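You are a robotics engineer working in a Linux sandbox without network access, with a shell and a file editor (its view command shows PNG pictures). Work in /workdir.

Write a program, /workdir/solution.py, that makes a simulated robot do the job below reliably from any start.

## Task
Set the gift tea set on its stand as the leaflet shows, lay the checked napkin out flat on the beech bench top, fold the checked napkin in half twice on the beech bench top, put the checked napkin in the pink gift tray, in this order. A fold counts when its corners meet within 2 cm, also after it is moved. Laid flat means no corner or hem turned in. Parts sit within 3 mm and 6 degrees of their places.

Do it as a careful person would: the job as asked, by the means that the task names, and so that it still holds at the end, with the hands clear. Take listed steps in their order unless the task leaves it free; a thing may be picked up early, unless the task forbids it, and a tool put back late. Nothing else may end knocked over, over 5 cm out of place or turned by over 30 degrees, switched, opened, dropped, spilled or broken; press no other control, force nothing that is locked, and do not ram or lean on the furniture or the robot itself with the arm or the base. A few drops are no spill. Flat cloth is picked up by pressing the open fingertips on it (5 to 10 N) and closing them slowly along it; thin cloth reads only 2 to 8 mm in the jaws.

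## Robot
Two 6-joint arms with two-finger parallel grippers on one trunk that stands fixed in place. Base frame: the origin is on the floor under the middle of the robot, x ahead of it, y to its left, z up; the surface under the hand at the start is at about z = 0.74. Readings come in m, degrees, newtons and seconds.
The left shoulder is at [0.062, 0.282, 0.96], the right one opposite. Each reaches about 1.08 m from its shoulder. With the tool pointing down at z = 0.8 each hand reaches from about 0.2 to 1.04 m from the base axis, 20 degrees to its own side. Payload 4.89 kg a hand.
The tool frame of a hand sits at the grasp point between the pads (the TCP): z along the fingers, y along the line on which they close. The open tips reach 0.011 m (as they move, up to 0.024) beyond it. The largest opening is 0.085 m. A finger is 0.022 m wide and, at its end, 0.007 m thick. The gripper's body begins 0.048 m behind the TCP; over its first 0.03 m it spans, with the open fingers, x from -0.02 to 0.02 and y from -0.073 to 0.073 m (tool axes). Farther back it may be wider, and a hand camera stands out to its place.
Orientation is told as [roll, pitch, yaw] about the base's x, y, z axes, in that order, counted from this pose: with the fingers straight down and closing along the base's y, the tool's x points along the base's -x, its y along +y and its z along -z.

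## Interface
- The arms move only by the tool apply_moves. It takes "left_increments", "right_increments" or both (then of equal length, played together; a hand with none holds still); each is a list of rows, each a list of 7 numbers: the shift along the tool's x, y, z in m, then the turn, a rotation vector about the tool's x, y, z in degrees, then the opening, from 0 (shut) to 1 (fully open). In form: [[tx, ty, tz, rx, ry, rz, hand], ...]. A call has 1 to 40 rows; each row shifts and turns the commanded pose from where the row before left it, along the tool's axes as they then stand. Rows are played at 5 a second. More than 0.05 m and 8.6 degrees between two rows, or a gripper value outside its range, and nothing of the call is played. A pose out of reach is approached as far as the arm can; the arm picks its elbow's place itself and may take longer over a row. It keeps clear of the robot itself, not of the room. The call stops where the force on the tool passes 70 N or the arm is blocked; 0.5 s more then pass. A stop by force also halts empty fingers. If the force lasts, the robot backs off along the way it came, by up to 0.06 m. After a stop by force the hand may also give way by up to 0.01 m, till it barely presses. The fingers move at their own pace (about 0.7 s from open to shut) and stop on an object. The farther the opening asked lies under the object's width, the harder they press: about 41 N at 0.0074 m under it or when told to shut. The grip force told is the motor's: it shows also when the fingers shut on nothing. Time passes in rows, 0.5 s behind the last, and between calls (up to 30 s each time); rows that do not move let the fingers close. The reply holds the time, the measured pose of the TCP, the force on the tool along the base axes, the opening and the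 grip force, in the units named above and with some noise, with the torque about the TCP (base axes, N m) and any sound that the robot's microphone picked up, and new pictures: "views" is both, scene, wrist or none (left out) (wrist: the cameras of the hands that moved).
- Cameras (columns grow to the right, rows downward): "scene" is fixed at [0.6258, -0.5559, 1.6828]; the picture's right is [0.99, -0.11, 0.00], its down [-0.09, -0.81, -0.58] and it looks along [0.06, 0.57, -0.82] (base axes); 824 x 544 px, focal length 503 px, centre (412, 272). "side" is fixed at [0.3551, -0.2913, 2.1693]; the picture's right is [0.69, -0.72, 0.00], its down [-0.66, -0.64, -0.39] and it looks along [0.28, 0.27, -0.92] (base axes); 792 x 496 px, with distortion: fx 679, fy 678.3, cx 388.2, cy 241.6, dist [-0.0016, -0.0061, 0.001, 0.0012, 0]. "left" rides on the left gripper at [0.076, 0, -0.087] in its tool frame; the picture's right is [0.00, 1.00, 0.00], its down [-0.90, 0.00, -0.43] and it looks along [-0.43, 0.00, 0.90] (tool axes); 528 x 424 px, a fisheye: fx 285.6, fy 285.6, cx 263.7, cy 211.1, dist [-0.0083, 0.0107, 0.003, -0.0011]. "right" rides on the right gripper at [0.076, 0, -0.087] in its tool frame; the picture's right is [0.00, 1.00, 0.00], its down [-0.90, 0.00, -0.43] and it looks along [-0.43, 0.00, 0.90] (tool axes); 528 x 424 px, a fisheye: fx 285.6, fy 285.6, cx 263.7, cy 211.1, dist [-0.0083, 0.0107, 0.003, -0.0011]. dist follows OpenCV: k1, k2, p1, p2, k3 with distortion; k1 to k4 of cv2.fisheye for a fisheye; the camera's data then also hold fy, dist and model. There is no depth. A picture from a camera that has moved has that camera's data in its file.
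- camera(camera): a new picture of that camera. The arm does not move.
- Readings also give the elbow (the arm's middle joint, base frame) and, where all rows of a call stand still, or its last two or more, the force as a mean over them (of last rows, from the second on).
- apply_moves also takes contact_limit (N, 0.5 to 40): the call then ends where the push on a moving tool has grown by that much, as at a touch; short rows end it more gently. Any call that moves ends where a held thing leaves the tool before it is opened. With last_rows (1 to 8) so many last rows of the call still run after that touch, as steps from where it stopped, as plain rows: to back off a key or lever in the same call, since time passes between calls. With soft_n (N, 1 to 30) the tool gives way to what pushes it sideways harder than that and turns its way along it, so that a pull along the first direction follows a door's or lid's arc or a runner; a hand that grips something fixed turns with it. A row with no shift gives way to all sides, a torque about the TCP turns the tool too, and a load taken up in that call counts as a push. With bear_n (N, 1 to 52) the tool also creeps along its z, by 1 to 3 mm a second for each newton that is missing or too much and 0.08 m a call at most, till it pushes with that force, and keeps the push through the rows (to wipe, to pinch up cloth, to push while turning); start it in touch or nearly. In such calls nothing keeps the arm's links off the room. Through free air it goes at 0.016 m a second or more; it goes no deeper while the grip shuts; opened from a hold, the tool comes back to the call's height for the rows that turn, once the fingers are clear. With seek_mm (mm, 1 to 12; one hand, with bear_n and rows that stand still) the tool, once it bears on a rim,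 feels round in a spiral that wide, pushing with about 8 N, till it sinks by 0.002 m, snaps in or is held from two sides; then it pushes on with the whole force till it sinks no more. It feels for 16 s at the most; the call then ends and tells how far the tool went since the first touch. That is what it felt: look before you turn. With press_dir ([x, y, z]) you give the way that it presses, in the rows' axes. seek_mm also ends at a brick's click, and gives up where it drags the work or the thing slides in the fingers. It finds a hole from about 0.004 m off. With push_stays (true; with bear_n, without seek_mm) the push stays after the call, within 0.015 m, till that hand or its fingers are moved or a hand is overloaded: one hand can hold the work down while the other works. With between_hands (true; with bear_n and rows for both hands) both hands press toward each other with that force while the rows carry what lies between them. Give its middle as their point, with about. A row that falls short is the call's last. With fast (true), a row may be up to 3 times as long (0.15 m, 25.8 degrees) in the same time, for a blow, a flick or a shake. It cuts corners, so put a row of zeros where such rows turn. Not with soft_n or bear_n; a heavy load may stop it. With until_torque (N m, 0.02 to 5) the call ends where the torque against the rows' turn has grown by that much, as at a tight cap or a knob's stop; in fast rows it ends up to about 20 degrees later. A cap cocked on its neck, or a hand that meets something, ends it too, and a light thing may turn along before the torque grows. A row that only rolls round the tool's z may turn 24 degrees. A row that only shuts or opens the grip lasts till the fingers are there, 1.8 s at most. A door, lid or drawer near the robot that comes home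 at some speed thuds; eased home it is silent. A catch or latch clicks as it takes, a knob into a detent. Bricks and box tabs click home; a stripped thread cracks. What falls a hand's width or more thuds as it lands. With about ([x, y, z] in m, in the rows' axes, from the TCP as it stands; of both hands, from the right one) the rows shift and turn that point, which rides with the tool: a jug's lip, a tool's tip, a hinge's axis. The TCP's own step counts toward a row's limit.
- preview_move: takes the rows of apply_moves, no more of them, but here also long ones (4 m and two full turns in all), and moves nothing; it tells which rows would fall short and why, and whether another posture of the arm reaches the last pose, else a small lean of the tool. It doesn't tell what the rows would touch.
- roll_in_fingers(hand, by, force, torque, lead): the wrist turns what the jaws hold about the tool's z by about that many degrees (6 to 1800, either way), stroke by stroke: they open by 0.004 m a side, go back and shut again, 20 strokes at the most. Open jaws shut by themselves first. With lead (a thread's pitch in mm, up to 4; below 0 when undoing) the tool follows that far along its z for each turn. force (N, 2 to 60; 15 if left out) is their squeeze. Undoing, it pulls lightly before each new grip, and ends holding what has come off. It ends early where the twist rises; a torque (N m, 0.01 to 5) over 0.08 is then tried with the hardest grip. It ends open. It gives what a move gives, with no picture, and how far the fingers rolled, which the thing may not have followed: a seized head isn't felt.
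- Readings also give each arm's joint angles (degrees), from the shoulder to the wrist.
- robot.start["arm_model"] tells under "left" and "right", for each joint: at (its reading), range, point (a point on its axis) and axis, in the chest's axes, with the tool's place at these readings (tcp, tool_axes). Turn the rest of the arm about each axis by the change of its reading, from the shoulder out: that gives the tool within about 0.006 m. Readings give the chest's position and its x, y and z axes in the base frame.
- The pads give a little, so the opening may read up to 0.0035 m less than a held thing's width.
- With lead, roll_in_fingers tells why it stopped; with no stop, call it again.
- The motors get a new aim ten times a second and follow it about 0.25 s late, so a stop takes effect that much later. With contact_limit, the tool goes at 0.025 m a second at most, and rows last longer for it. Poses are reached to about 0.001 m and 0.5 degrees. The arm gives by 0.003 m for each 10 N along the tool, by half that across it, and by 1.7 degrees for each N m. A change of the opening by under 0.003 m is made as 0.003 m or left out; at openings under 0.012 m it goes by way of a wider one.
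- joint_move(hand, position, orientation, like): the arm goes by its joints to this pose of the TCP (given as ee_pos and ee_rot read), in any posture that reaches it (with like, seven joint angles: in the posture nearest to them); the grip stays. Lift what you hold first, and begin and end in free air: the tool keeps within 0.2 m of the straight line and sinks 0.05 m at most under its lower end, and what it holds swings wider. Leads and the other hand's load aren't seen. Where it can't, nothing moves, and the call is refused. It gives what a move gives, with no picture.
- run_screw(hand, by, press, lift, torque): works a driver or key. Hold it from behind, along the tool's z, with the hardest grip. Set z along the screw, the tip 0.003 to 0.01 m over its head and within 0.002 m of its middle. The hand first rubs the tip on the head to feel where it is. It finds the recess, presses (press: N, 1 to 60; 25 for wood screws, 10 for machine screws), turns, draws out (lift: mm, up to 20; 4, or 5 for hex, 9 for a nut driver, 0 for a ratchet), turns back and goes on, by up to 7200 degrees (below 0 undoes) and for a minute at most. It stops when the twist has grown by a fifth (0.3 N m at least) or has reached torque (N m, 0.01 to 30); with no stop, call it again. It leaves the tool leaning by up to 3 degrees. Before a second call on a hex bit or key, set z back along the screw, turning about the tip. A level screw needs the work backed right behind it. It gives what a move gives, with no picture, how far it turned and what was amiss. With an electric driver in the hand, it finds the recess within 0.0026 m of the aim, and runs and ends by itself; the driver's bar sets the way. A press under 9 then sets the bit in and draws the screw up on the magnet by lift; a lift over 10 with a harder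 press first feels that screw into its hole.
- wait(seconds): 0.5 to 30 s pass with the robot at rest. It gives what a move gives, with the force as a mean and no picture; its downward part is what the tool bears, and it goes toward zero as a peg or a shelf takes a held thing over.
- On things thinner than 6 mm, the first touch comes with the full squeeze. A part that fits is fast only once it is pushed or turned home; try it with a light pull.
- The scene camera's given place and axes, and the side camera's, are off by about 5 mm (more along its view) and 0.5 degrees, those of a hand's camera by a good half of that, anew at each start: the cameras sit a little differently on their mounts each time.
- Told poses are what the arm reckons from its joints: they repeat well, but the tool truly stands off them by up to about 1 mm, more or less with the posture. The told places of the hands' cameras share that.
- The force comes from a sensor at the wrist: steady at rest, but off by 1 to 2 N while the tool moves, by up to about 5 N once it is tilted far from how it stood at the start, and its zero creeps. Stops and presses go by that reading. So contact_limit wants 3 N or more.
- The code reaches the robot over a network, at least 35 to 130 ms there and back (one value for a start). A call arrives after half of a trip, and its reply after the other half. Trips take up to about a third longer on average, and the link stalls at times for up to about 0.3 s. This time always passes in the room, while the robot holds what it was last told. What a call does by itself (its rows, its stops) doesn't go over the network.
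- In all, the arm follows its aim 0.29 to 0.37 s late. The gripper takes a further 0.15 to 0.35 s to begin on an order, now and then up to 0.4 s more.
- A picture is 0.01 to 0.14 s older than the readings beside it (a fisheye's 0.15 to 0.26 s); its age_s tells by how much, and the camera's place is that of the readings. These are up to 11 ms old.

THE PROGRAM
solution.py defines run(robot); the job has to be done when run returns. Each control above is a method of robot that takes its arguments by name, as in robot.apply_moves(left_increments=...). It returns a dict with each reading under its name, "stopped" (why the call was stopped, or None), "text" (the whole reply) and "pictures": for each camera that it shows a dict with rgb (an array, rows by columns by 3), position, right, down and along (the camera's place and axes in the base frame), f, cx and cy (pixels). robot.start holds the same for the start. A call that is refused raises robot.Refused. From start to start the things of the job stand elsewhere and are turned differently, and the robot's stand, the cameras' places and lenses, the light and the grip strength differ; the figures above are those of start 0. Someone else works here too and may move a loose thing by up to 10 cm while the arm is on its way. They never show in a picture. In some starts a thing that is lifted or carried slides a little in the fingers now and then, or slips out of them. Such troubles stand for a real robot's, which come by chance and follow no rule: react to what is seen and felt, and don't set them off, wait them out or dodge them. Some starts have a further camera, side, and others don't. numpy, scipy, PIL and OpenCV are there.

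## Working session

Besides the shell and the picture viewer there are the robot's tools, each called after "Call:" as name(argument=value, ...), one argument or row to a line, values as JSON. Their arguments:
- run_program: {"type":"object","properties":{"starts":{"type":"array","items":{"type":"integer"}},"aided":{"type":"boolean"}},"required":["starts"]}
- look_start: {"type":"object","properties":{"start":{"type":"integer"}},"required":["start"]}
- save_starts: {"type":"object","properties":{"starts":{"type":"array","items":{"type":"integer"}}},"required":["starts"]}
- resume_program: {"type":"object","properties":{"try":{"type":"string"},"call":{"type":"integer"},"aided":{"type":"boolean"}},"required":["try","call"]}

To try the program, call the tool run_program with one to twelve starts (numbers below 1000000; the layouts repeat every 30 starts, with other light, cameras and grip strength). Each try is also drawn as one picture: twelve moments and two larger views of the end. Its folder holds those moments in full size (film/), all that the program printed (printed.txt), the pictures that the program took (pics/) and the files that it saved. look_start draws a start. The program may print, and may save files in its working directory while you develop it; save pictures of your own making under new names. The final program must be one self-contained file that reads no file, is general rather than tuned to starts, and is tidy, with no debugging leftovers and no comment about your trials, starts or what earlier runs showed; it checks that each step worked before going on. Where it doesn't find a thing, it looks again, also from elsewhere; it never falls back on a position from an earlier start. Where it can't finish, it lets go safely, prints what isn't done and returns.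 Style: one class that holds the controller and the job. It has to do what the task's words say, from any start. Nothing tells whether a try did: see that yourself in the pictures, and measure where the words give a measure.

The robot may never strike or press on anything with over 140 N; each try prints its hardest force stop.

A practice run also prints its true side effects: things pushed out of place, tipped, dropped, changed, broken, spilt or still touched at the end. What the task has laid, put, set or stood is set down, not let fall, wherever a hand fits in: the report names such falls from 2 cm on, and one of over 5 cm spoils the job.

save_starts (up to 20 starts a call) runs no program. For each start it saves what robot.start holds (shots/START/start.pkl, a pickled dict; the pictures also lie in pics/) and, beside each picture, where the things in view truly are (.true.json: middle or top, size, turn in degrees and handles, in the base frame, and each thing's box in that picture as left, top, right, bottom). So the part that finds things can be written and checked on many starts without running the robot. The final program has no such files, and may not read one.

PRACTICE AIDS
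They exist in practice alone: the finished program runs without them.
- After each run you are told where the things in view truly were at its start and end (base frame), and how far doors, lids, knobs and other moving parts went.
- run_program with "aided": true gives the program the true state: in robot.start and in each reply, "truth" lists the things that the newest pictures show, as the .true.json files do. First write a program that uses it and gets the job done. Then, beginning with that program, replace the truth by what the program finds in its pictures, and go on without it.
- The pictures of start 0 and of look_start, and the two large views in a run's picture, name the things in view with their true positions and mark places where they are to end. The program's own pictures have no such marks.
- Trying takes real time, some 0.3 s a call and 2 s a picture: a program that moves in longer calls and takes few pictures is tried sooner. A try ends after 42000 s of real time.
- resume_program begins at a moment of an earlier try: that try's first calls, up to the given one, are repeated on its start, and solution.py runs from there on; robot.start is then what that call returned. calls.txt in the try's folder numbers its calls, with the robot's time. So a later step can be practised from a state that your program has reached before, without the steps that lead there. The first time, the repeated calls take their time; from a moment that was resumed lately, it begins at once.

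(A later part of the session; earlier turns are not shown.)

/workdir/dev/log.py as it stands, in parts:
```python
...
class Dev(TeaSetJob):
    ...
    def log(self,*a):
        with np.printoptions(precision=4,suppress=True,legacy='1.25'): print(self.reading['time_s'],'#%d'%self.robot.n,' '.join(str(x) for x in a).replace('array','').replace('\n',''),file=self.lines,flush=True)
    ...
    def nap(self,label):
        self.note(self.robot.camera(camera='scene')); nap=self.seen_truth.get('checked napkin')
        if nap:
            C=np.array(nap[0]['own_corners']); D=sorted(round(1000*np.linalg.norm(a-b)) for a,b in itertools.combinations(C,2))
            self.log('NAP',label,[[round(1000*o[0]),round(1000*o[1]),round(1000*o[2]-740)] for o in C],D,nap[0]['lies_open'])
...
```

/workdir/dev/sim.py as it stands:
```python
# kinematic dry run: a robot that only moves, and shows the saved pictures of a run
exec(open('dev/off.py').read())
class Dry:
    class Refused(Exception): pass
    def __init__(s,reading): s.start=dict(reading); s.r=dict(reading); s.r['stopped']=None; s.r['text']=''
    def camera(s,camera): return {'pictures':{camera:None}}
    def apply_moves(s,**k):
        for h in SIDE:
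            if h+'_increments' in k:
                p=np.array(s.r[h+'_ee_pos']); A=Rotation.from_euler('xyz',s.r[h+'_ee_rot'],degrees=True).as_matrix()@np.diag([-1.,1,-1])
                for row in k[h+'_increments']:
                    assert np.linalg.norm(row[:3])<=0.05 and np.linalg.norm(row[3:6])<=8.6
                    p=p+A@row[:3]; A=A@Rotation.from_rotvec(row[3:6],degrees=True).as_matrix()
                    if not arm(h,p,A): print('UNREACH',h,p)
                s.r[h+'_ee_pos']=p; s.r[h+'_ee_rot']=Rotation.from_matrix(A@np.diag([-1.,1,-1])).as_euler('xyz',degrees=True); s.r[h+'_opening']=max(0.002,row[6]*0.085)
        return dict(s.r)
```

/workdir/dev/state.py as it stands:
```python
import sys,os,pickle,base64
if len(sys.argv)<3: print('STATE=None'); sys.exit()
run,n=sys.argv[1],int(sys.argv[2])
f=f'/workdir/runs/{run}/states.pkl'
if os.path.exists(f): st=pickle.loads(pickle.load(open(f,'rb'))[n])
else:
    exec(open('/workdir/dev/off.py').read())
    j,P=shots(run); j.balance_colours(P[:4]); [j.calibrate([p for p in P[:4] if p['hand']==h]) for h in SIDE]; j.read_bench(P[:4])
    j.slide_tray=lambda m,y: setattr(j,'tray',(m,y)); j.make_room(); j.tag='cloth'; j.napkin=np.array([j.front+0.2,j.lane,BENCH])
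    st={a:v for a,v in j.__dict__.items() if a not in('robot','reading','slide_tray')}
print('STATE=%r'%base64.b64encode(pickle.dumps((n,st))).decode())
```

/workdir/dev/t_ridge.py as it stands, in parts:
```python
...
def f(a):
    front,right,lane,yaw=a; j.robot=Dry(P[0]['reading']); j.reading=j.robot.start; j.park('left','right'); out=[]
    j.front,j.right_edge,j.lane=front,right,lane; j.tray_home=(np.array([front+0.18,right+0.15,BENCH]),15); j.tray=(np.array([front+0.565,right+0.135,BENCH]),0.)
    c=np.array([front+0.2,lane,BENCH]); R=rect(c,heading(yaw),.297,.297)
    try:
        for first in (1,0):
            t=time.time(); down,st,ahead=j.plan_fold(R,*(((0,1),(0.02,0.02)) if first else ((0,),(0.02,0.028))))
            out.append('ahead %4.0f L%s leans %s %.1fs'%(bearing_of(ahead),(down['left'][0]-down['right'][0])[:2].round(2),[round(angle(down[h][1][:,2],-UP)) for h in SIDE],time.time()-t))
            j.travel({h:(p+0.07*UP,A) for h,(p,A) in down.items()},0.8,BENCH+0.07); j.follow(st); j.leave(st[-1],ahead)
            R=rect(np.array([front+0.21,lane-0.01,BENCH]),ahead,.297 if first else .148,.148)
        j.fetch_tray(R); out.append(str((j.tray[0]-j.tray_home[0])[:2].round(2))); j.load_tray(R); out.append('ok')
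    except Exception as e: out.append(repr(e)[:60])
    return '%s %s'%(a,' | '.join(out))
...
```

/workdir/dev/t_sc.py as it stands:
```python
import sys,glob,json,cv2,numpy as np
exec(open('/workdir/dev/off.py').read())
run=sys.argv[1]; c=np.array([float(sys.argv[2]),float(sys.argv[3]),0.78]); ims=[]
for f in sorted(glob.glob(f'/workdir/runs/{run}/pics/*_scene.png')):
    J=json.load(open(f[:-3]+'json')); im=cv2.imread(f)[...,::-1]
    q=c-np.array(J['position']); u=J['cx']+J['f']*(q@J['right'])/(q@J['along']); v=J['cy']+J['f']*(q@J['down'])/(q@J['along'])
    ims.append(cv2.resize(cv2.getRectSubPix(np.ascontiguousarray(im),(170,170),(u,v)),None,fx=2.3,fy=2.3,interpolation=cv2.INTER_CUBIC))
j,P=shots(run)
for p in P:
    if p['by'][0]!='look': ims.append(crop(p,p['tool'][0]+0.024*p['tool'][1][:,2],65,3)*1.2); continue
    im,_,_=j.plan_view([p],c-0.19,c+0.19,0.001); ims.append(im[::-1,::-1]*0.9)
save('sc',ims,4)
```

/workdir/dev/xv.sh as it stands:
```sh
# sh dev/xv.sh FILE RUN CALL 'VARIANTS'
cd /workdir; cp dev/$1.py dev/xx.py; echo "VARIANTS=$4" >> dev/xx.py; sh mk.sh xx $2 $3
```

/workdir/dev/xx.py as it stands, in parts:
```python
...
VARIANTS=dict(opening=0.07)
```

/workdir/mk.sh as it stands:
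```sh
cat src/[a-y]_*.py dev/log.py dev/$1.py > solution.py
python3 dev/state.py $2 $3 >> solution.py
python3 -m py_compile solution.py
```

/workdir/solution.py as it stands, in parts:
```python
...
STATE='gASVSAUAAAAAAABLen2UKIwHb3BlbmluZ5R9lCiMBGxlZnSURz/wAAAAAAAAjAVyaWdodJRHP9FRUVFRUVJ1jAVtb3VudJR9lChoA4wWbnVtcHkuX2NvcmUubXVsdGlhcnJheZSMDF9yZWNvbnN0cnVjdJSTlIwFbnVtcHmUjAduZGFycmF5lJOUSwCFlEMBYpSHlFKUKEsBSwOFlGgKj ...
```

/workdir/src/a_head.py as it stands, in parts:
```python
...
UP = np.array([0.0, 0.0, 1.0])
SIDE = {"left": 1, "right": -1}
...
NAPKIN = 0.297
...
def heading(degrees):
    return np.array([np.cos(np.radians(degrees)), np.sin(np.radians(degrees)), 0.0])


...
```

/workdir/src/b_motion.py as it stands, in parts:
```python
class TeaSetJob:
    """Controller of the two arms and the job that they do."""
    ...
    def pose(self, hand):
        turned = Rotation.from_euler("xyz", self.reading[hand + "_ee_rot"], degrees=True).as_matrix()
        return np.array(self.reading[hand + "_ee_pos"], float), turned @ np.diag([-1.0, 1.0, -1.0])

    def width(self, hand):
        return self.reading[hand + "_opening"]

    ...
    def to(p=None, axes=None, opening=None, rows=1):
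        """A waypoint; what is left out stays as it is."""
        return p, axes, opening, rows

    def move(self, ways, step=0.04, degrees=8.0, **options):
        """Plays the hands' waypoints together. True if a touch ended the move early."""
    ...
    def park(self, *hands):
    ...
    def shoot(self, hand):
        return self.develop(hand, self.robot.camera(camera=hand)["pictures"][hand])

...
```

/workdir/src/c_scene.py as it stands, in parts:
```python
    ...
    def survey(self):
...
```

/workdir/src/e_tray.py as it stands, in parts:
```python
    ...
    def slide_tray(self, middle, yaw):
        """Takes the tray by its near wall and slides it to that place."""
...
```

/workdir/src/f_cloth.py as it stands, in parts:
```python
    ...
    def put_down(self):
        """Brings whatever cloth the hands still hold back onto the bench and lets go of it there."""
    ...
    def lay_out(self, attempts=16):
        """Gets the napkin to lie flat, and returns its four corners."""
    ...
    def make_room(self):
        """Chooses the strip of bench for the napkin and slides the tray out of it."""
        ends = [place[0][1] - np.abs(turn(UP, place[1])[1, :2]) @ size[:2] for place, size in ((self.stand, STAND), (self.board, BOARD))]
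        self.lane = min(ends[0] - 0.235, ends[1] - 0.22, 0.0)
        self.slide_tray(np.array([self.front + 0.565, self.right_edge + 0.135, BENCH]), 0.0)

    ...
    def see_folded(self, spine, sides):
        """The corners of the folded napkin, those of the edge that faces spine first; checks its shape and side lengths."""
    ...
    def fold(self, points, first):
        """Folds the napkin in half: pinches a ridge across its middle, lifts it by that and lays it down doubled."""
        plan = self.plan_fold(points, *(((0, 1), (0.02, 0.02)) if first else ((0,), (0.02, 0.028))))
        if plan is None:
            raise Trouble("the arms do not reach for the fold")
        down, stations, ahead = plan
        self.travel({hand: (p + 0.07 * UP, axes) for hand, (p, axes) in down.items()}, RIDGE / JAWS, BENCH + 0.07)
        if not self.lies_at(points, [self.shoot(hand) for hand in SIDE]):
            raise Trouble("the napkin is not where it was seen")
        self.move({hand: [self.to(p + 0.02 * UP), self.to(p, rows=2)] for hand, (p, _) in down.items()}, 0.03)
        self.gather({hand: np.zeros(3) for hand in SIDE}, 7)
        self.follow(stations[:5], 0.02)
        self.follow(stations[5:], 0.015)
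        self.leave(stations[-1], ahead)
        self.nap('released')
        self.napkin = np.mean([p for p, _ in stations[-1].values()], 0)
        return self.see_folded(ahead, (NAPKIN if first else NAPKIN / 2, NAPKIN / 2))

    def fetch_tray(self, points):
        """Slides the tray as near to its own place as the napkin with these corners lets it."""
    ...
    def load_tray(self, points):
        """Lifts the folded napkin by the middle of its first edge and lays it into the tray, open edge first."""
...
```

Call:
resume_program(
  try="028_start22",
  call=122,
  aided=true,
)

```text
start 22: the program ran to its end; ended at 334 s after 15 calls; force stops 0; side effects: ts tray was pushed out of place; picture: runs/033_start22/film.png
truly, at the start (base frame, m): tea set stand middle [0.372, 0.241, 0.747], turned -76.0 degrees; gift teapot middle [0.591, 0.231, 0.777], turned -86.0 degrees; coiled teapot lid middle [0.597, 0.146, 0.759], turned -86.0 degrees; gift teacup middle [0.496, 0.302, 0.764], turned -134.0 degrees; gift teacup middle [0.597, 0.085, 0.764], turned 23.0 degrees; gift teacup middle [0.6, 0.3, 0.764], turned -75.0 degrees; gift teacup middle [0.467, 0.138, 0.752], turned -78.0 degrees; checked napkin middle [0.54, -0.134, 0.76], its own corners [[0.451, -0.153, 0.746], [0.564, -0.163, 0.748], [0.617, -0.162, 0.741], [0.476, -0.044, 0.741]], 26% lying open; beech bench top top [0.68, 0.095, 0.74], turned -90.0 degrees; tray top [0.445, -0.364, 0.744], turned -109.0 degrees; board of tea things middle [0.561, 0.196, 0.746], turned -86.0 degrees; pink gift tray middle [0.445, -0.364, 0.751], turned -109.0 degrees; tea set leaflet middle [0.874, 0.099, 0.873], turned -89.0 degrees
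truly, at the end (base frame, m): tea set stand middle [0.372, 0.241, 0.747], turned -76.0 degrees; gift teapot middle [0.591, 0.231, 0.777], turned -86.0 degrees; coiled teapot lid middle [0.597, 0.146, 0.759], turned -86.0 degrees; gift teacup middle [0.496, 0.302, 0.764], turned -134.0 degrees; gift teacup middle [0.597, 0.085, 0.764], turned 23.0 degrees; gift teacup middle [0.6, 0.3, 0.764], turned -75.0 degrees; gift teacup middle [0.467, 0.138, 0.752], turned -78.0 degrees; checked napkin middle [0.498, -0.153, 0.743], its own corners [[0.434, -0.096, 0.741], [0.437, -0.087, 0.741], [0.425, -0.086, 0.742], [0.411, -0.112, 0.748]], 28% lying open; beech bench top top [0.68, 0.095, 0.74], turned -90.0 degrees; tray top [0.851, -0.395, 0.744], turned -90.0 degrees; board of tea things middle [0.561, 0.196, 0.746], turned -86.0 degrees
Trouble("the napkin's edges do not meet")
```

```bash
cd /workdir && grep -vE " shot " runs/033_start22/log.txt | cut -c1-400
```

```text
297.9 #124 folded {'points': ([[ 0.3411,  0.0185,  0.742 ],       [ 0.3383, -0.1309,  0.742 ],       [ 0.6321, -0.1388,  0.742 ],       [ 0.6423,  0.0068,  0.742 ]]), 'lack': ([0.0105, 0.0026, 0.0026, 0.0116]), 'bay': 0.0020620533301320514, 'sides': ([0.1495, 0.2939, 0.1459, 0.3015])}
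301.8 #127 wrong 118
314.6 #130 pinched {'left': 0.0026, 'right': 0.0026}
326.4 #134 NAP released [[434, -96, 1], [437, -87, 1], [425, -86, 2], [411, -112, 8]] [9, 12, 13, 29, 30, 37] 0.28
333.6 #137 folded {'points': ([[ 0.5667, -0.073 ,  0.742 ],       [ 0.3994, -0.0794,  0.742 ],       [ 0.4303, -0.2344,  0.742 ],       [ 0.5781, -0.2148,  0.742 ]]), 'lack': ([0.0003, 0.0273, 0.0003, 0.0018]), 'bay': 0.004908048709453908, 'sides': ([0.1674, 0.1581, 0.149 , 0.1422])}
333.6 #137 Traceback (most recent call last):  File "solution.py", line 1195, in run    try: main(j)         ~~~~^^^  File "solution.py", line 1199, in main    j.tag='cloth'; P=j.see_folded(heading(-90),(NAPKIN,NAPKIN/2)); P=j.fold(P,False)                                                                     ~~~~~~^^^^^^^^^  File "solution.py", line 1116, in fold    return self.see_folded(ahead, (N
```

```bash
cd /workdir && python3 dev/t_sc.py 033_start22 0.49 -0.1; tail -16 runs/033_start22/calls.txt | cut -c1-200; python3 - <<'E'
import cv2,glob,numpy as np
F=sorted(glob.glob('/workdir/runs/033_start22/film/*'))
print(F[:3],len(F),cv2.imread(F[0]).shape)
E
```

```text
122 296.0 s camera
123 297.9 s apply_moves
124 298.0 s camera
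125 301.8 s apply_moves
126 301.9 s camera
127 302.1 s camera
128 303.7 s apply_moves
129 313.5 s apply_moves
130 314.6 s apply_moves
131 319.2 s apply_moves
132 323.6 s apply_moves
133 326.4 s apply_moves
134 326.6 s camera
135 330.6 s apply_moves
136 333.6 s apply_moves
137 333.7 s camera
['/workdir/runs/033_start22/film/00_296s.png', '/workdir/runs/033_start22/film/01_296s.png', '/workdir/runs/033_start22/film/02_313s.png'] 12 (400, 640, 3)
```

View /workdir/runs/033_start22/film.png

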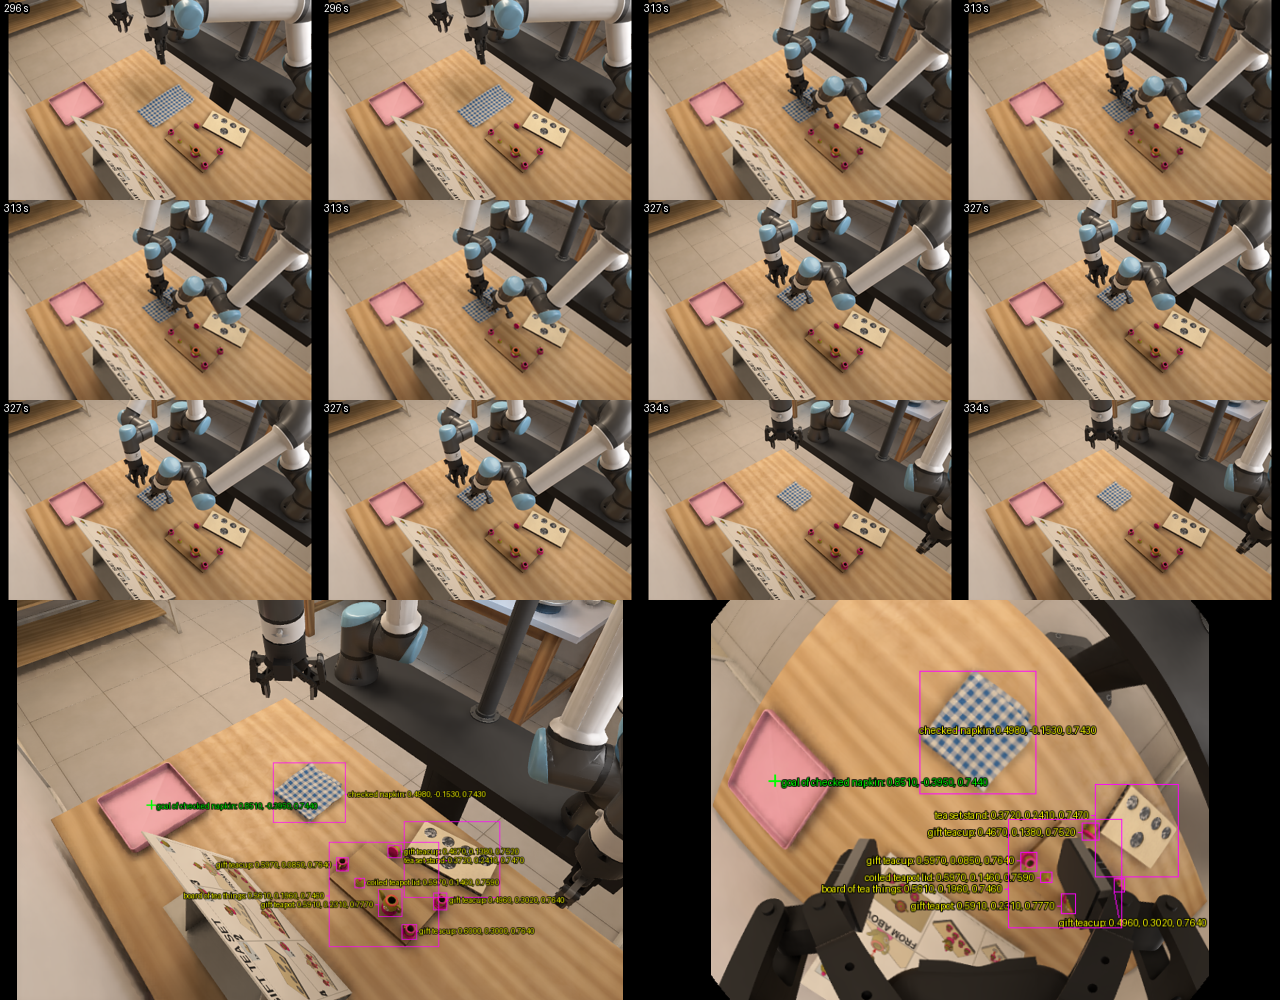

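```bash
cd /workdir && cat > dev/m5.py <<'E'
def main(j):
    j.tag='cloth'; P=j.see_folded(heading(-90),(NAPKIN,NAPKIN/2))
    def follow(st,step):
        j.nap('at'); j.shoot('left')
        for k in range(0,len(st),2): TeaSetJob.follow(j,st[k:k+2],step); j.nap('st %d'%k)
    j.follow=follow
    P=j.fold(P,False)
E
sh mk.sh m5 028_start22 122
```

```text
(no output)
```

Call:
resume_program(
  try="028_start22",
  call=122,
  aided=true,
)

```text
start 22: the program crashed; ended at 298 s after 2 calls; force stops 0; side effects: ts tray was pushed out of place; picture: runs/034_start22/film.png
truly, at the start (base frame, m): tea set stand middle [0.372, 0.241, 0.747], turned -76.0 degrees; gift teapot middle [0.591, 0.231, 0.777], turned -86.0 degrees; coiled teapot lid middle [0.597, 0.146, 0.759], turned -86.0 degrees; gift teacup middle [0.496, 0.302, 0.764], turned -134.0 degrees; gift teacup middle [0.597, 0.085, 0.764], turned 23.0 degrees; gift teacup middle [0.6, 0.3, 0.764], turned -75.0 degrees; gift teacup middle [0.467, 0.138, 0.752], turned -78.0 degrees; checked napkin middle [0.54, -0.134, 0.76], its own corners [[0.451, -0.153, 0.746], [0.564, -0.163, 0.748], [0.617, -0.162, 0.741], [0.476, -0.044, 0.741]], 26% lying open; beech bench top top [0.68, 0.095, 0.74], turned -90.0 degrees; tray top [0.445, -0.364, 0.744], turned -109.0 degrees; board of tea things middle [0.561, 0.196, 0.746], turned -86.0 degrees; pink gift tray middle [0.445, -0.364, 0.751], turned -109.0 degrees; tea set leaflet middle [0.874, 0.099, 0.873], turned -89.0 degrees
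truly, at the end (base frame, m): tea set stand middle [0.372, 0.241, 0.747], turned -76.0 degrees; gift teapot middle [0.591, 0.231, 0.777], turned -86.0 degrees; coiled teapot lid middle [0.597, 0.146, 0.759], turned -86.0 degrees; gift teacup middle [0.496, 0.302, 0.764], turned -134.0 degrees; gift teacup middle [0.597, 0.085, 0.764], turned 23.0 degrees; gift teacup middle [0.6, 0.3, 0.764], turned -75.0 degrees; gift teacup middle [0.467, 0.138, 0.752], turned -78.0 degrees; checked napkin middle [0.488, -0.059, 0.742], its own corners [[0.628, 0.0, 0.741], [0.633, 0.005, 0.741], [0.348, 0.012, 0.744], [0.346, -0.002, 0.746]], 51% lying open; beech bench top top [0.68, 0.095, 0.74], turned -90.0 degrees; tray top [0.851, -0.395, 0.744], turned -90.0 degrees; board of tea things middle [0.561, 0.196, 0.746], turned -86.0 degrees
AttributeError("Can't get local object 'main.<locals>.follow'")
Traceback (most recent call last):
  File "solution.py", line 1197, in run
    j.finish()
    ~~~~~~~~^^
  File "solution.py", line 1191, in finish
    self.robot.states[self.robot.n]=pickle.dumps({a:v for a,v in self.__dict__.items() if a not in('robot','reading','shots','truth','seen_truth','lines')})
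                                    ~~~~~~~~~~~~^^^^^^^^^^^^^^^^^^^^^^^^^^^^^^^^^^^^^^^^^^^^^^^^^^^^^^^^^^^^^^^^^^^^^^^^^^^^^^^^^^^^^^^^^^^^^^^^^^^^^^^^^^^^
AttributeError: Can't get local object 'main.<locals>.follow'
```

```bash
cd /workdir && grep -E "NAP|pinched" runs/034_start22/log.txt | cut -c1-200; sed -i "s/if p\['by'\]\[0\]!='look'/if p['by'][0] not in('look','fold')/" dev/t_sc.py; python3 dev/t_sc.py 034_start22 0.47 -0.1
```

```text
Traceback (most recent call last):
  File "/workdir/dev/t_sc.py", line 8, in <module>
    j,P=shots(run)
        ~~~~~^^^^^
  File "<string>", line 13, in shots
FileNotFoundError: [Errno 2] No such file or directory: '/workdir/runs/034_start22/shots.pkl'
```

View /workdir/v/sc.png

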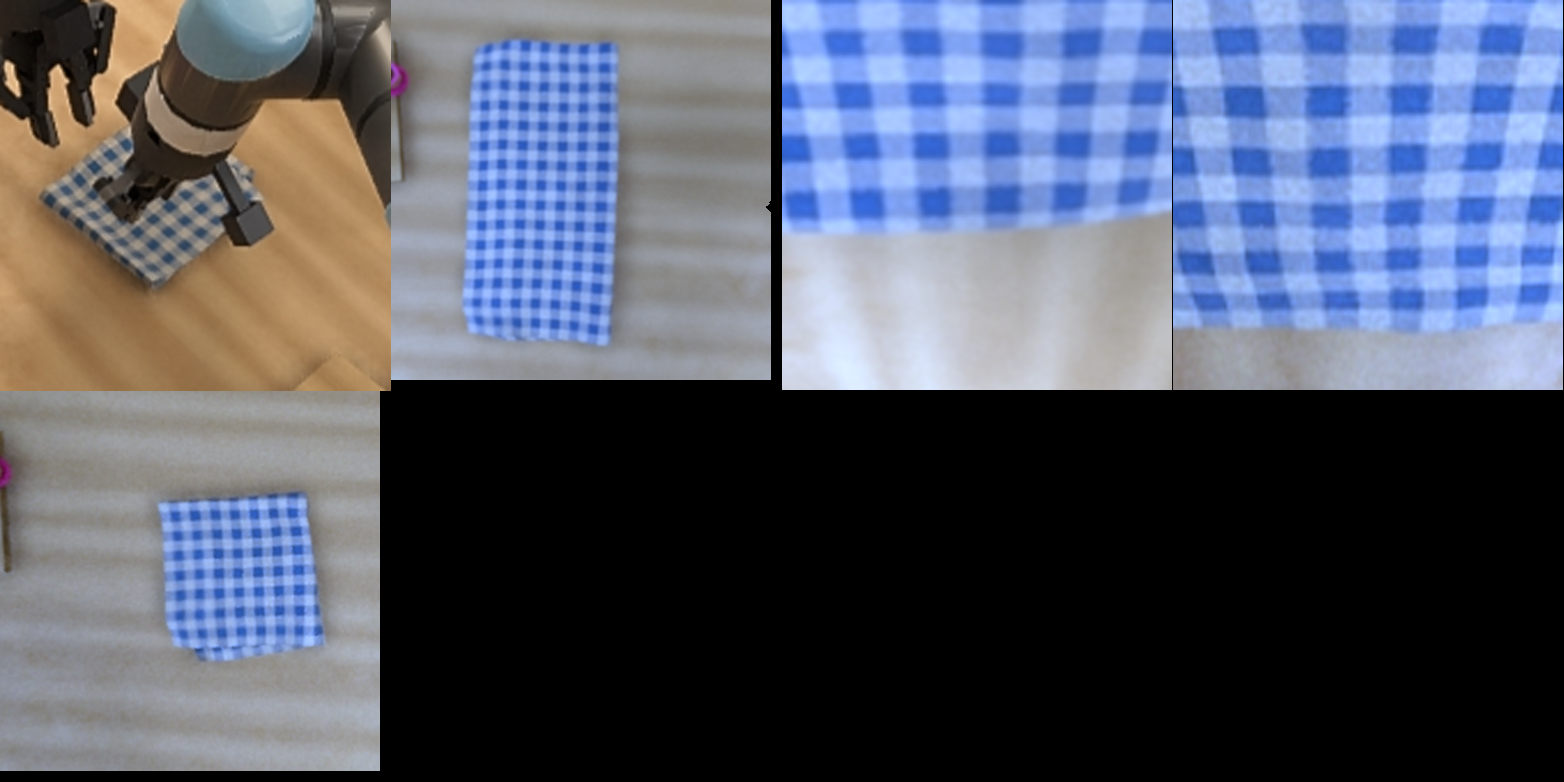

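```bash
cd /workdir && cat > dev/x3.py <<'E'
class Dev(Dev):
    def follow(j,st,step):
        j.nap('at'); j.shoot('left')
        for k in range(0,len(st),3): TeaSetJob.follow(j,st[k:k+3],step); j.nap('st %d %s'%(k,[j.width(h) for h in SIDE]))
    def gather(j,shifts,rows):
        V=VARIANTS
        j.move({h:[j.to(rows=4),j.to(opening=0.12,rows=V.get('rows',7)),j.to(opening=0)] for h in shifts},bear_n=V.get('force',7))
        j.nap('shut %s'%[j.width(h) for h in SIDE]); j.shoot('left')
        j.move({h:[j.to(j.pose(h)[0]+0.015*UP,rows=2)] for h in shifts}); j.log('pinched',[j.width(h) for h in SIDE])
    def plan_fold(j,P,edges,insets): return TeaSetJob.plan_fold(j,P,edges,VARIANTS.get('insets',insets))
def main(j):
    global RIDGE
    RIDGE=VARIANTS.get('ridge',RIDGE)
    j.tag='cloth'; P=j.see_folded(heading(-90),(NAPKIN,NAPKIN/2))
    P=j.fold(P,False)
E
sed -i "s/ims.append(crop(p,p\['tool'\]\[0\]+0.024\*p\['tool'\]\[1\]\[:,2\],65,3)\*1.2)/ims.append(crop(p,p['tool'][0]+0.018*p['tool'][1][:,2]+0.015*p['tool'][1][:,0],49,4)*1.3)/; s/not in('look','fold')/=='fold': continue\n    if p['by'][0]!='look'/" dev/t_sc.py
sed -i "s/^for f in sorted(glob.glob(\(.*\))):/for f in sorted(glob.glob(\1))[:0 if len(sys.argv)>4 else 99]:/" dev/t_sc.py
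sh dev/xv.sh x3 028_start22 122 'dict()'
```

```text
(no output)
```

Call:
resume_program(
  try="028_start22",
  call=122,
  aided=true,
)

```text
start 22: the program ran to its end; ended at 337 s after 27 calls; force stops 0; side effects: ts tray was pushed out of place; picture: runs/035_start22/film.png
truly, at the start (base frame, m): tea set stand middle [0.372, 0.241, 0.747], turned -76.0 degrees; gift teapot middle [0.591, 0.231, 0.777], turned -86.0 degrees; coiled teapot lid middle [0.597, 0.146, 0.759], turned -86.0 degrees; gift teacup middle [0.496, 0.302, 0.764], turned -134.0 degrees; gift teacup middle [0.597, 0.085, 0.764], turned 23.0 degrees; gift teacup middle [0.6, 0.3, 0.764], turned -75.0 degrees; gift teacup middle [0.467, 0.138, 0.752], turned -78.0 degrees; checked napkin middle [0.54, -0.134, 0.76], its own corners [[0.451, -0.153, 0.746], [0.564, -0.163, 0.748], [0.617, -0.162, 0.741], [0.476, -0.044, 0.741]], 26% lying open; beech bench top top [0.68, 0.095, 0.74], turned -90.0 degrees; tray top [0.445, -0.364, 0.744], turned -109.0 degrees; board of tea things middle [0.561, 0.196, 0.746], turned -86.0 degrees; pink gift tray middle [0.445, -0.364, 0.751], turned -109.0 degrees; tea set leaflet middle [0.874, 0.099, 0.873], turned -89.0 degrees
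truly, at the end (base frame, m): tea set stand middle [0.372, 0.241, 0.747], turned -76.0 degrees; gift teapot middle [0.591, 0.231, 0.777], turned -86.0 degrees; coiled teapot lid middle [0.597, 0.146, 0.759], turned -86.0 degrees; gift teacup middle [0.496, 0.302, 0.764], turned -134.0 degrees; gift teacup middle [0.597, 0.085, 0.764], turned 23.0 degrees; gift teacup middle [0.6, 0.3, 0.764], turned -75.0 degrees; gift teacup middle [0.467, 0.138, 0.752], turned -78.0 degrees; checked napkin middle [0.494, -0.15, 0.744], its own corners [[0.434, -0.085, 0.741], [0.439, -0.079, 0.743], [0.424, -0.083, 0.743], [0.413, -0.106, 0.748]], 25% lying open; beech bench top top [0.68, 0.095, 0.74], turned -90.0 degrees; tray top [0.851, -0.395, 0.744], turned -90.0 degrees; board of tea things middle [0.561, 0.196, 0.746], turned -86.0 degrees
Trouble("the napkin's edges do not meet")
```

```bash
cd /workdir && grep -E "NAP|pinched" runs/035_start22/log.txt | cut -c1-200; python3 dev/t_sc.py 035_start22 0.47 -0.1 x
```

```text
313.3 #130 NAP shut [0.004, 0.0033] [[599, 1, 3], [601, 5, 3], [381, 10, 5], [378, -4, 8]] [4, 15, 218, 220, 221, 223] 0.4
314.8 #132 pinched [0.0036, 0.0033]
314.8 #133 NAP at [[600, 0, 3], [601, 5, 3], [379, 10, 5], [377, -4, 7]] [5, 14, 221, 222, 223, 224] 0.4
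318.0 #136 NAP st 0 [0.0036, 0.0033] [[409, 8, 70], [422, 13, 72], [391, 8, 68], [390, -10, 54]] [14, 18, 23, 31, 32, 43] 0.08
320.6 #138 NAP st 3 [0.0036, 0.0033] [[376, -84, 24], [388, -78, 26], [356, -83, 23], [358, -103, 9]] [14, 20, 24, 30, 33, 43] 0.08
320.6 #139 NAP at [[374, -84, 24], [386, -79, 26], [355, -84, 22], [356, -103, 9]] [13, 19, 23, 30, 32, 42] 0.08
324.3 #142 NAP st 0 [0.0036, 0.0033] [[414, -81, 1], [421, -76, 3], [394, -79, 1], [383, -100, 7]] [9, 20, 24, 27, 37, 45] 0.2
326.4 #144 NAP st 3 [0.004, 0.0033] [[433, -82, 2], [438, -75, 3], [422, -80, 4], [411, -102, 8]] [9, 11, 17, 25, 30, 39] 0.23
329.3 #146 NAP released [[434, -85, 1], [439, -79, 3], [424, -83, 3], [413, -106, 8]] [8, 10, 16, 26, 31, 38] 0.25
336.5 #149 Traceback (most recent call last):  File "solution.py", line 1195, in run    try: main(j)         ~~~~^^^  File "solution.py", line 1212, in main    P=j.fold(P,False)  File "solution.py", l
```

View /workdir/v/sc.png

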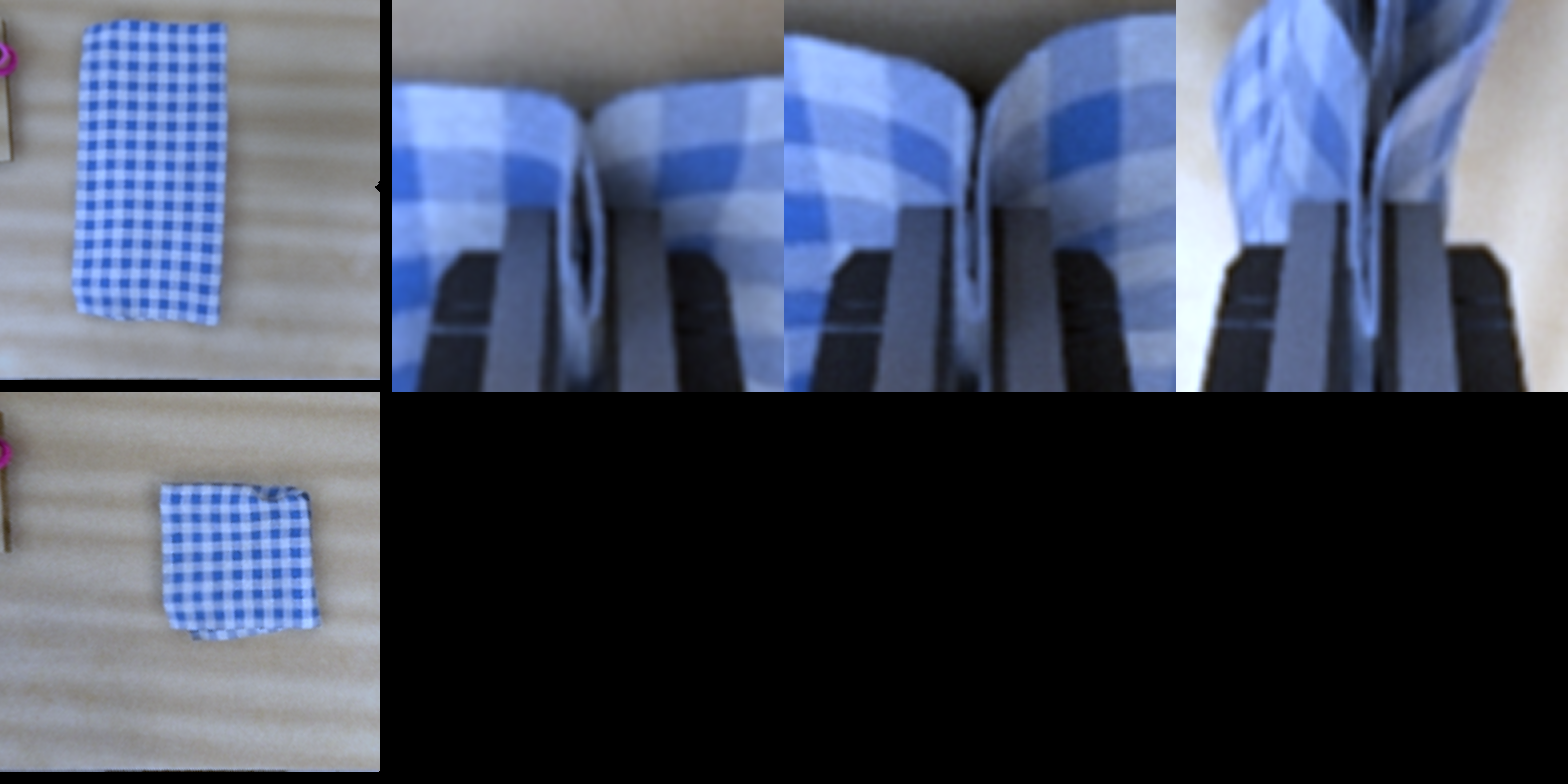

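```bash
cd /workdir && cat > dev/x3.py <<'E'
class Dev(Dev):
    def follow(j,st,step):
        TeaSetJob.follow(j,st,step); j.nap('st %s'%([j.width(h) for h in SIDE]))
    def gather(j,shifts,rows):
        V=VARIANTS
        for g,n in V.get('stages',[]): j.move({h:[j.to(rows=4),j.to(opening=g,rows=n)] for h in shifts},bear_n=V.get('force',7))
        j.move({h:[j.to(rows=V.get('wait',4)),j.to(opening=0.12,rows=V.get('rows',7)),j.to(opening=0)] for h in shifts},bear_n=V.get('force',7))
        j.nap('shut %s'%[j.width(h) for h in SIDE])
        j.move({h:[j.to(j.pose(h)[0]+0.015*UP,rows=2)] for h in shifts}); j.log('pinched',[j.width(h) for h in SIDE])
    def plan_fold(j,P,edges,insets): return TeaSetJob.plan_fold(j,P,edges,VARIANTS.get('insets',insets))
    def lies_at(j,*a): return True
    def shoot(j,h):
        if sys._getframe(1).f_code.co_name!='fold': return super().shoot(h)
def main(j):
    global RIDGE
    RIDGE=VARIANTS.get('ridge',RIDGE)
    j.tag='cloth'; P=j.see_folded(heading(-90),(NAPKIN,NAPKIN/2))
    P=j.fold(P,False)
E
cat > dev/xl.sh <<'E'
grep -hE "NAP|pinched" $(ls -d /workdir/runs/* | tail -1)/log.txt | cut -d' ' -f3- | cut -c1-200
E
sh dev/xv.sh x3 028_start22 122 'dict(ridge=0.083,rows=9)'
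```

```text
(no output)
```

Call:
resume_program(
  try="028_start22",
  call=122,
  aided=true,
)

```text
start 22: the program ran to its end; ended at 331 s after 16 calls; force stops 0; side effects: ts tray was pushed out of place; picture: runs/036_start22/film.png
truly, at the start (base frame, m): tea set stand middle [0.372, 0.241, 0.747], turned -76.0 degrees; gift teapot middle [0.591, 0.231, 0.777], turned -86.0 degrees; coiled teapot lid middle [0.597, 0.146, 0.759], turned -86.0 degrees; gift teacup middle [0.496, 0.302, 0.764], turned -134.0 degrees; gift teacup middle [0.597, 0.085, 0.764], turned 23.0 degrees; gift teacup middle [0.6, 0.3, 0.764], turned -75.0 degrees; gift teacup middle [0.467, 0.138, 0.752], turned -78.0 degrees; checked napkin middle [0.54, -0.134, 0.76], its own corners [[0.451, -0.153, 0.746], [0.564, -0.163, 0.748], [0.617, -0.162, 0.741], [0.476, -0.044, 0.741]], 26% lying open; beech bench top top [0.68, 0.095, 0.74], turned -90.0 degrees; tray top [0.445, -0.364, 0.744], turned -109.0 degrees; board of tea things middle [0.561, 0.196, 0.746], turned -86.0 degrees; pink gift tray middle [0.445, -0.364, 0.751], turned -109.0 degrees; tea set leaflet middle [0.874, 0.099, 0.873], turned -89.0 degrees
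truly, at the end (base frame, m): tea set stand middle [0.372, 0.241, 0.747], turned -76.0 degrees; gift teapot middle [0.591, 0.231, 0.777], turned -86.0 degrees; coiled teapot lid middle [0.597, 0.146, 0.759], turned -86.0 degrees; gift teacup middle [0.496, 0.302, 0.764], turned -134.0 degrees; gift teacup middle [0.597, 0.085, 0.764], turned 23.0 degrees; gift teacup middle [0.6, 0.3, 0.764], turned -75.0 degrees; gift teacup middle [0.467, 0.138, 0.752], turned -78.0 degrees; checked napkin middle [0.499, -0.142, 0.744], its own corners [[0.441, -0.079, 0.741], [0.451, -0.075, 0.743], [0.436, -0.07, 0.741], [0.409, -0.1, 0.749]], 27% lying open; beech bench top top [0.68, 0.095, 0.74], turned -90.0 degrees; tray top [0.851, -0.395, 0.744], turned -90.0 degrees; board of tea things middle [0.561, 0.196, 0.746], turned -86.0 degrees
Trouble("the napkin's edges do not meet")
```

```bash
cd /workdir && sh dev/xl.sh; sh dev/xv.sh x3 028_start22 122 'dict(insets=(0.02,0.042))'
```

```text
NAP shut [0.0043, 0.0099] [[588, 4, 3], [590, 9, 3], [397, 15, 3], [380, -10, 10]] [5, 31, 191, 193, 209, 211] 0.37
pinched [0.0043, 0.0089]
NAP st [0.0043, 0.0092] [[375, -78, 31], [376, -76, 29], [363, -68, 31], [359, -104, 1]] [3, 15, 16, 43, 43, 47] 0.08
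NAP st [0.0043, 0.0092] [[443, -79, 1], [453, -76, 2], [436, -70, 1], [407, -101, 9]] [10, 11, 18, 43, 43, 53] 0.22
NAP released [[441, -79, 1], [451, -75, 3], [436, -70, 1], [409, -100, 9]] [10, 11, 16, 39, 41, 49] 0.27
Traceback (most recent call last):  File "solution.py", line 1195, in run    try: main(j)         ~~~~^^^  File "solution.py", line 1215, in main    P=j.fold(P,False)  File "solution.py", line 1116, i
```

Call:
resume_program(
  try="028_start22",
  call=122,
  aided=true,
)

```text
start 22: the program ran to its end; ended at 335 s after 16 calls; force stops 0; side effects: ts tray was pushed out of place; picture: runs/037_start22/film.png
truly, at the start (base frame, m): tea set stand middle [0.372, 0.241, 0.747], turned -76.0 degrees; gift teapot middle [0.591, 0.231, 0.777], turned -86.0 degrees; coiled teapot lid middle [0.597, 0.146, 0.759], turned -86.0 degrees; gift teacup middle [0.496, 0.302, 0.764], turned -134.0 degrees; gift teacup middle [0.597, 0.085, 0.764], turned 23.0 degrees; gift teacup middle [0.6, 0.3, 0.764], turned -75.0 degrees; gift teacup middle [0.467, 0.138, 0.752], turned -78.0 degrees; checked napkin middle [0.54, -0.134, 0.76], its own corners [[0.451, -0.153, 0.746], [0.564, -0.163, 0.748], [0.617, -0.162, 0.741], [0.476, -0.044, 0.741]], 26% lying open; beech bench top top [0.68, 0.095, 0.74], turned -90.0 degrees; tray top [0.445, -0.364, 0.744], turned -109.0 degrees; board of tea things middle [0.561, 0.196, 0.746], turned -86.0 degrees; pink gift tray middle [0.445, -0.364, 0.751], turned -109.0 degrees; tea set leaflet middle [0.874, 0.099, 0.873], turned -89.0 degrees
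truly, at the end (base frame, m): tea set stand middle [0.372, 0.241, 0.747], turned -76.0 degrees; gift teapot middle [0.591, 0.231, 0.777], turned -86.0 degrees; coiled teapot lid middle [0.597, 0.146, 0.759], turned -86.0 degrees; gift teacup middle [0.496, 0.302, 0.764], turned -134.0 degrees; gift teacup middle [0.597, 0.085, 0.764], turned 23.0 degrees; gift teacup middle [0.6, 0.3, 0.764], turned -75.0 degrees; gift teacup middle [0.467, 0.138, 0.752], turned -78.0 degrees; checked napkin middle [0.498, -0.142, 0.744], its own corners [[0.435, -0.077, 0.743], [0.436, -0.072, 0.743], [0.429, -0.075, 0.749], [0.429, -0.084, 0.749]], 25% lying open; beech bench top top [0.68, 0.095, 0.74], turned -90.0 degrees; tray top [0.851, -0.395, 0.744], turned -90.0 degrees; board of tea things middle [0.561, 0.196, 0.746], turned -86.0 degrees
```

```bash
cd /workdir && sh dev/xl.sh; sh dev/xv.sh x3 028_start22 122 'dict(stages=[(0.25,5)],wait=1,rows=2)'
```

```text
NAP shut [0.0033, 0.0026] [[600, 1, 3], [604, 4, 4], [384, 16, 4], [381, 1, 7]] [5, 16, 217, 219, 220, 223] 0.4
pinched [0.0033, 0.0026]
NAP st [0.0033, 0.0026] [[368, -71, 27], [373, -69, 23], [355, -65, 30], [356, -76, 26]] [7, 12, 13, 15, 19, 20] 0.08
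NAP st [0.0033, 0.0033] [[433, -72, 3], [434, -67, 3], [427, -68, 9], [427, -77, 9]] [5, 9, 9, 9, 10, 14] 0.21
NAP released [[435, -77, 3], [436, -72, 3], [429, -75, 9], [429, -84, 9]] [5, 9, 9, 10, 11, 15] 0.25
```

Call:
resume_program(
  try="028_start22",
  call=122,
  aided=true,
)

```text
start 22: the program ran to its end; ended at 336 s after 17 calls; force stops 0; side effects: ts tray was pushed out of place; picture: runs/038_start22/film.png
truly, at the start (base frame, m): tea set stand middle [0.372, 0.241, 0.747], turned -76.0 degrees; gift teapot middle [0.591, 0.231, 0.777], turned -86.0 degrees; coiled teapot lid middle [0.597, 0.146, 0.759], turned -86.0 degrees; gift teacup middle [0.496, 0.302, 0.764], turned -134.0 degrees; gift teacup middle [0.597, 0.085, 0.764], turned 23.0 degrees; gift teacup middle [0.6, 0.3, 0.764], turned -75.0 degrees; gift teacup middle [0.467, 0.138, 0.752], turned -78.0 degrees; checked napkin middle [0.54, -0.134, 0.76], its own corners [[0.451, -0.153, 0.746], [0.564, -0.163, 0.748], [0.617, -0.162, 0.741], [0.476, -0.044, 0.741]], 26% lying open; beech bench top top [0.68, 0.095, 0.74], turned -90.0 degrees; tray top [0.445, -0.364, 0.744], turned -109.0 degrees; board of tea things middle [0.561, 0.196, 0.746], turned -86.0 degrees; pink gift tray middle [0.445, -0.364, 0.751], turned -109.0 degrees; tea set leaflet middle [0.874, 0.099, 0.873], turned -89.0 degrees
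truly, at the end (base frame, m): tea set stand middle [0.372, 0.241, 0.747], turned -76.0 degrees; gift teapot middle [0.591, 0.231, 0.777], turned -86.0 degrees; coiled teapot lid middle [0.597, 0.146, 0.759], turned -86.0 degrees; gift teacup middle [0.496, 0.302, 0.764], turned -134.0 degrees; gift teacup middle [0.597, 0.085, 0.764], turned 23.0 degrees; gift teacup middle [0.6, 0.3, 0.764], turned -75.0 degrees; gift teacup middle [0.467, 0.138, 0.752], turned -78.0 degrees; checked napkin middle [0.495, -0.146, 0.744], its own corners [[0.437, -0.08, 0.741], [0.444, -0.071, 0.744], [0.426, -0.077, 0.742], [0.413, -0.103, 0.747]], 27% lying open; beech bench top top [0.68, 0.095, 0.74], turned -90.0 degrees; tray top [0.851, -0.395, 0.744], turned -90.0 degrees; board of tea things middle [0.561, 0.196, 0.746], turned -86.0 degrees
Trouble("the napkin's edges do not meet")
```

```bash
cd /workdir && sh dev/xl.sh
```

```text
NAP shut [0.004, 0.0036] [[599, -2, 3], [600, 4, 3], [380, 5, 6], [378, -9, 9]] [6, 14, 219, 220, 221, 222] 0.4
pinched [0.0033, 0.0036]
NAP st [0.0033, 0.0036] [[371, -81, 25], [379, -73, 28], [359, -78, 22], [355, -102, 8]] [12, 13, 21, 28, 31, 43] 0.07
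NAP st [0.0036, 0.0036] [[434, -81, 1], [441, -72, 4], [423, -78, 3], [410, -104, 7]] [12, 12, 19, 29, 34, 45] 0.22
NAP released [[437, -80, 1], [444, -71, 4], [426, -77, 2], [413, -103, 7]] [11, 12, 19, 29, 34, 45] 0.27
Traceback (most recent call last):  File "solution.py", line 1195, in run    try: main(j)         ~~~~^^^  File "solution.py", line 1215, in main    P=j.fold(P,False)  File "solution.py", line 1116, i
```

```bash
cd /workdir && sed -i 's/(((0, 1), (0.02, 0.02)) if first else ((0,), (0.02, 0.028)))/(((0, 1), (0.028, 0.028)) if first else ((0,), (0.02, 0.042)))/' src/f_cloth.py dev/t_ridge.py && sed -i 's/(((0,1),(0.02,0.02)) if first else ((0,),(0.02,0.028)))/(((0,1),(0.028,0.028)) if first else ((0,),(0.02,0.042)))/' dev/t_ridge.py && python3 dev/t_ridge.py | cut -c1-170 | awk 'NR%3==0'
cat > dev/m4.py <<'E'
def main(j):
    if not STATE: j.survey(); j.park('left'); j.make_room()
    j.tag='cloth'
    for n in (10,5):
        P=j.lay_out(n); j.log('flat',P); j.nap('flat')
        try:
            P=j.fold(P,True); P=j.fold(P,False); break
        except Trouble as t: j.log('TROUBLE',t,j.reading['stopped']); j.put_down()
    j.fetch_tray(P); j.log('tray',j.tray,j.tray_home)
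    a=j.load_tray(P); j.nap('loaded'); j.see_folded(a,(NAPKIN/2,NAPKIN/2))
    j.slide_tray(*j.tray_home); j.park('left','right'); j.nap('end')
E
sh mk.sh m4
```

```text
UNREACH left [ 0.7005  -0.24125  0.8419 ]
UNREACH left [ 0.7005  -0.24125  0.8244 ]
(0.29, -0.53, -0.18, 5) ahead  -90 L[0.24 0.02] leans [0, 0] 0.1s | ahead    0 L[0.  0.1] leans [22, 22] 0.2s | [ 0.24 -0.02] | ok
(0.29, -0.45, -0.08, -25) ahead  -90 L[ 0.22 -0.1 ] leans [0, 0] 0.1s | ahead    0 L[0.  0.1] leans [22, 22] 0.2s | [ 0.   -0.01] | ok
(0.37, -0.53, -0.18, 5) ahead  -90 L[0.24 0.02] leans [0, 0] 0.1s | ahead    0 L[0.  0.1] leans [22, 22] 0.1s | [ 0.24 -0.02] | ok
(0.37, -0.45, -0.08, -25) ahead  -90 L[ 0.22 -0.1 ] leans [0, 0] 0.1s | ahead    0 L[0.  0.1] leans [22, 22] 0.1s | [ 0.   -0.01] | ok
(0.44, -0.53, -0.18, 5) ahead  -90 L[-0.24 -0.02] leans [0, 0] 0.1s | ahead    0 L[0.  0.1] leans [22, 22] 0.1s | [ 0.24 -0.02] | ok
(0.44, -0.45, -0.08, -25) ahead  -90 L[ 0.22 -0.1 ] leans [0, 0] 0.1s | ahead    0 L[0.  0.1] leans [22, 22] 0.1s | [ 0.   -0.01] | ok
```

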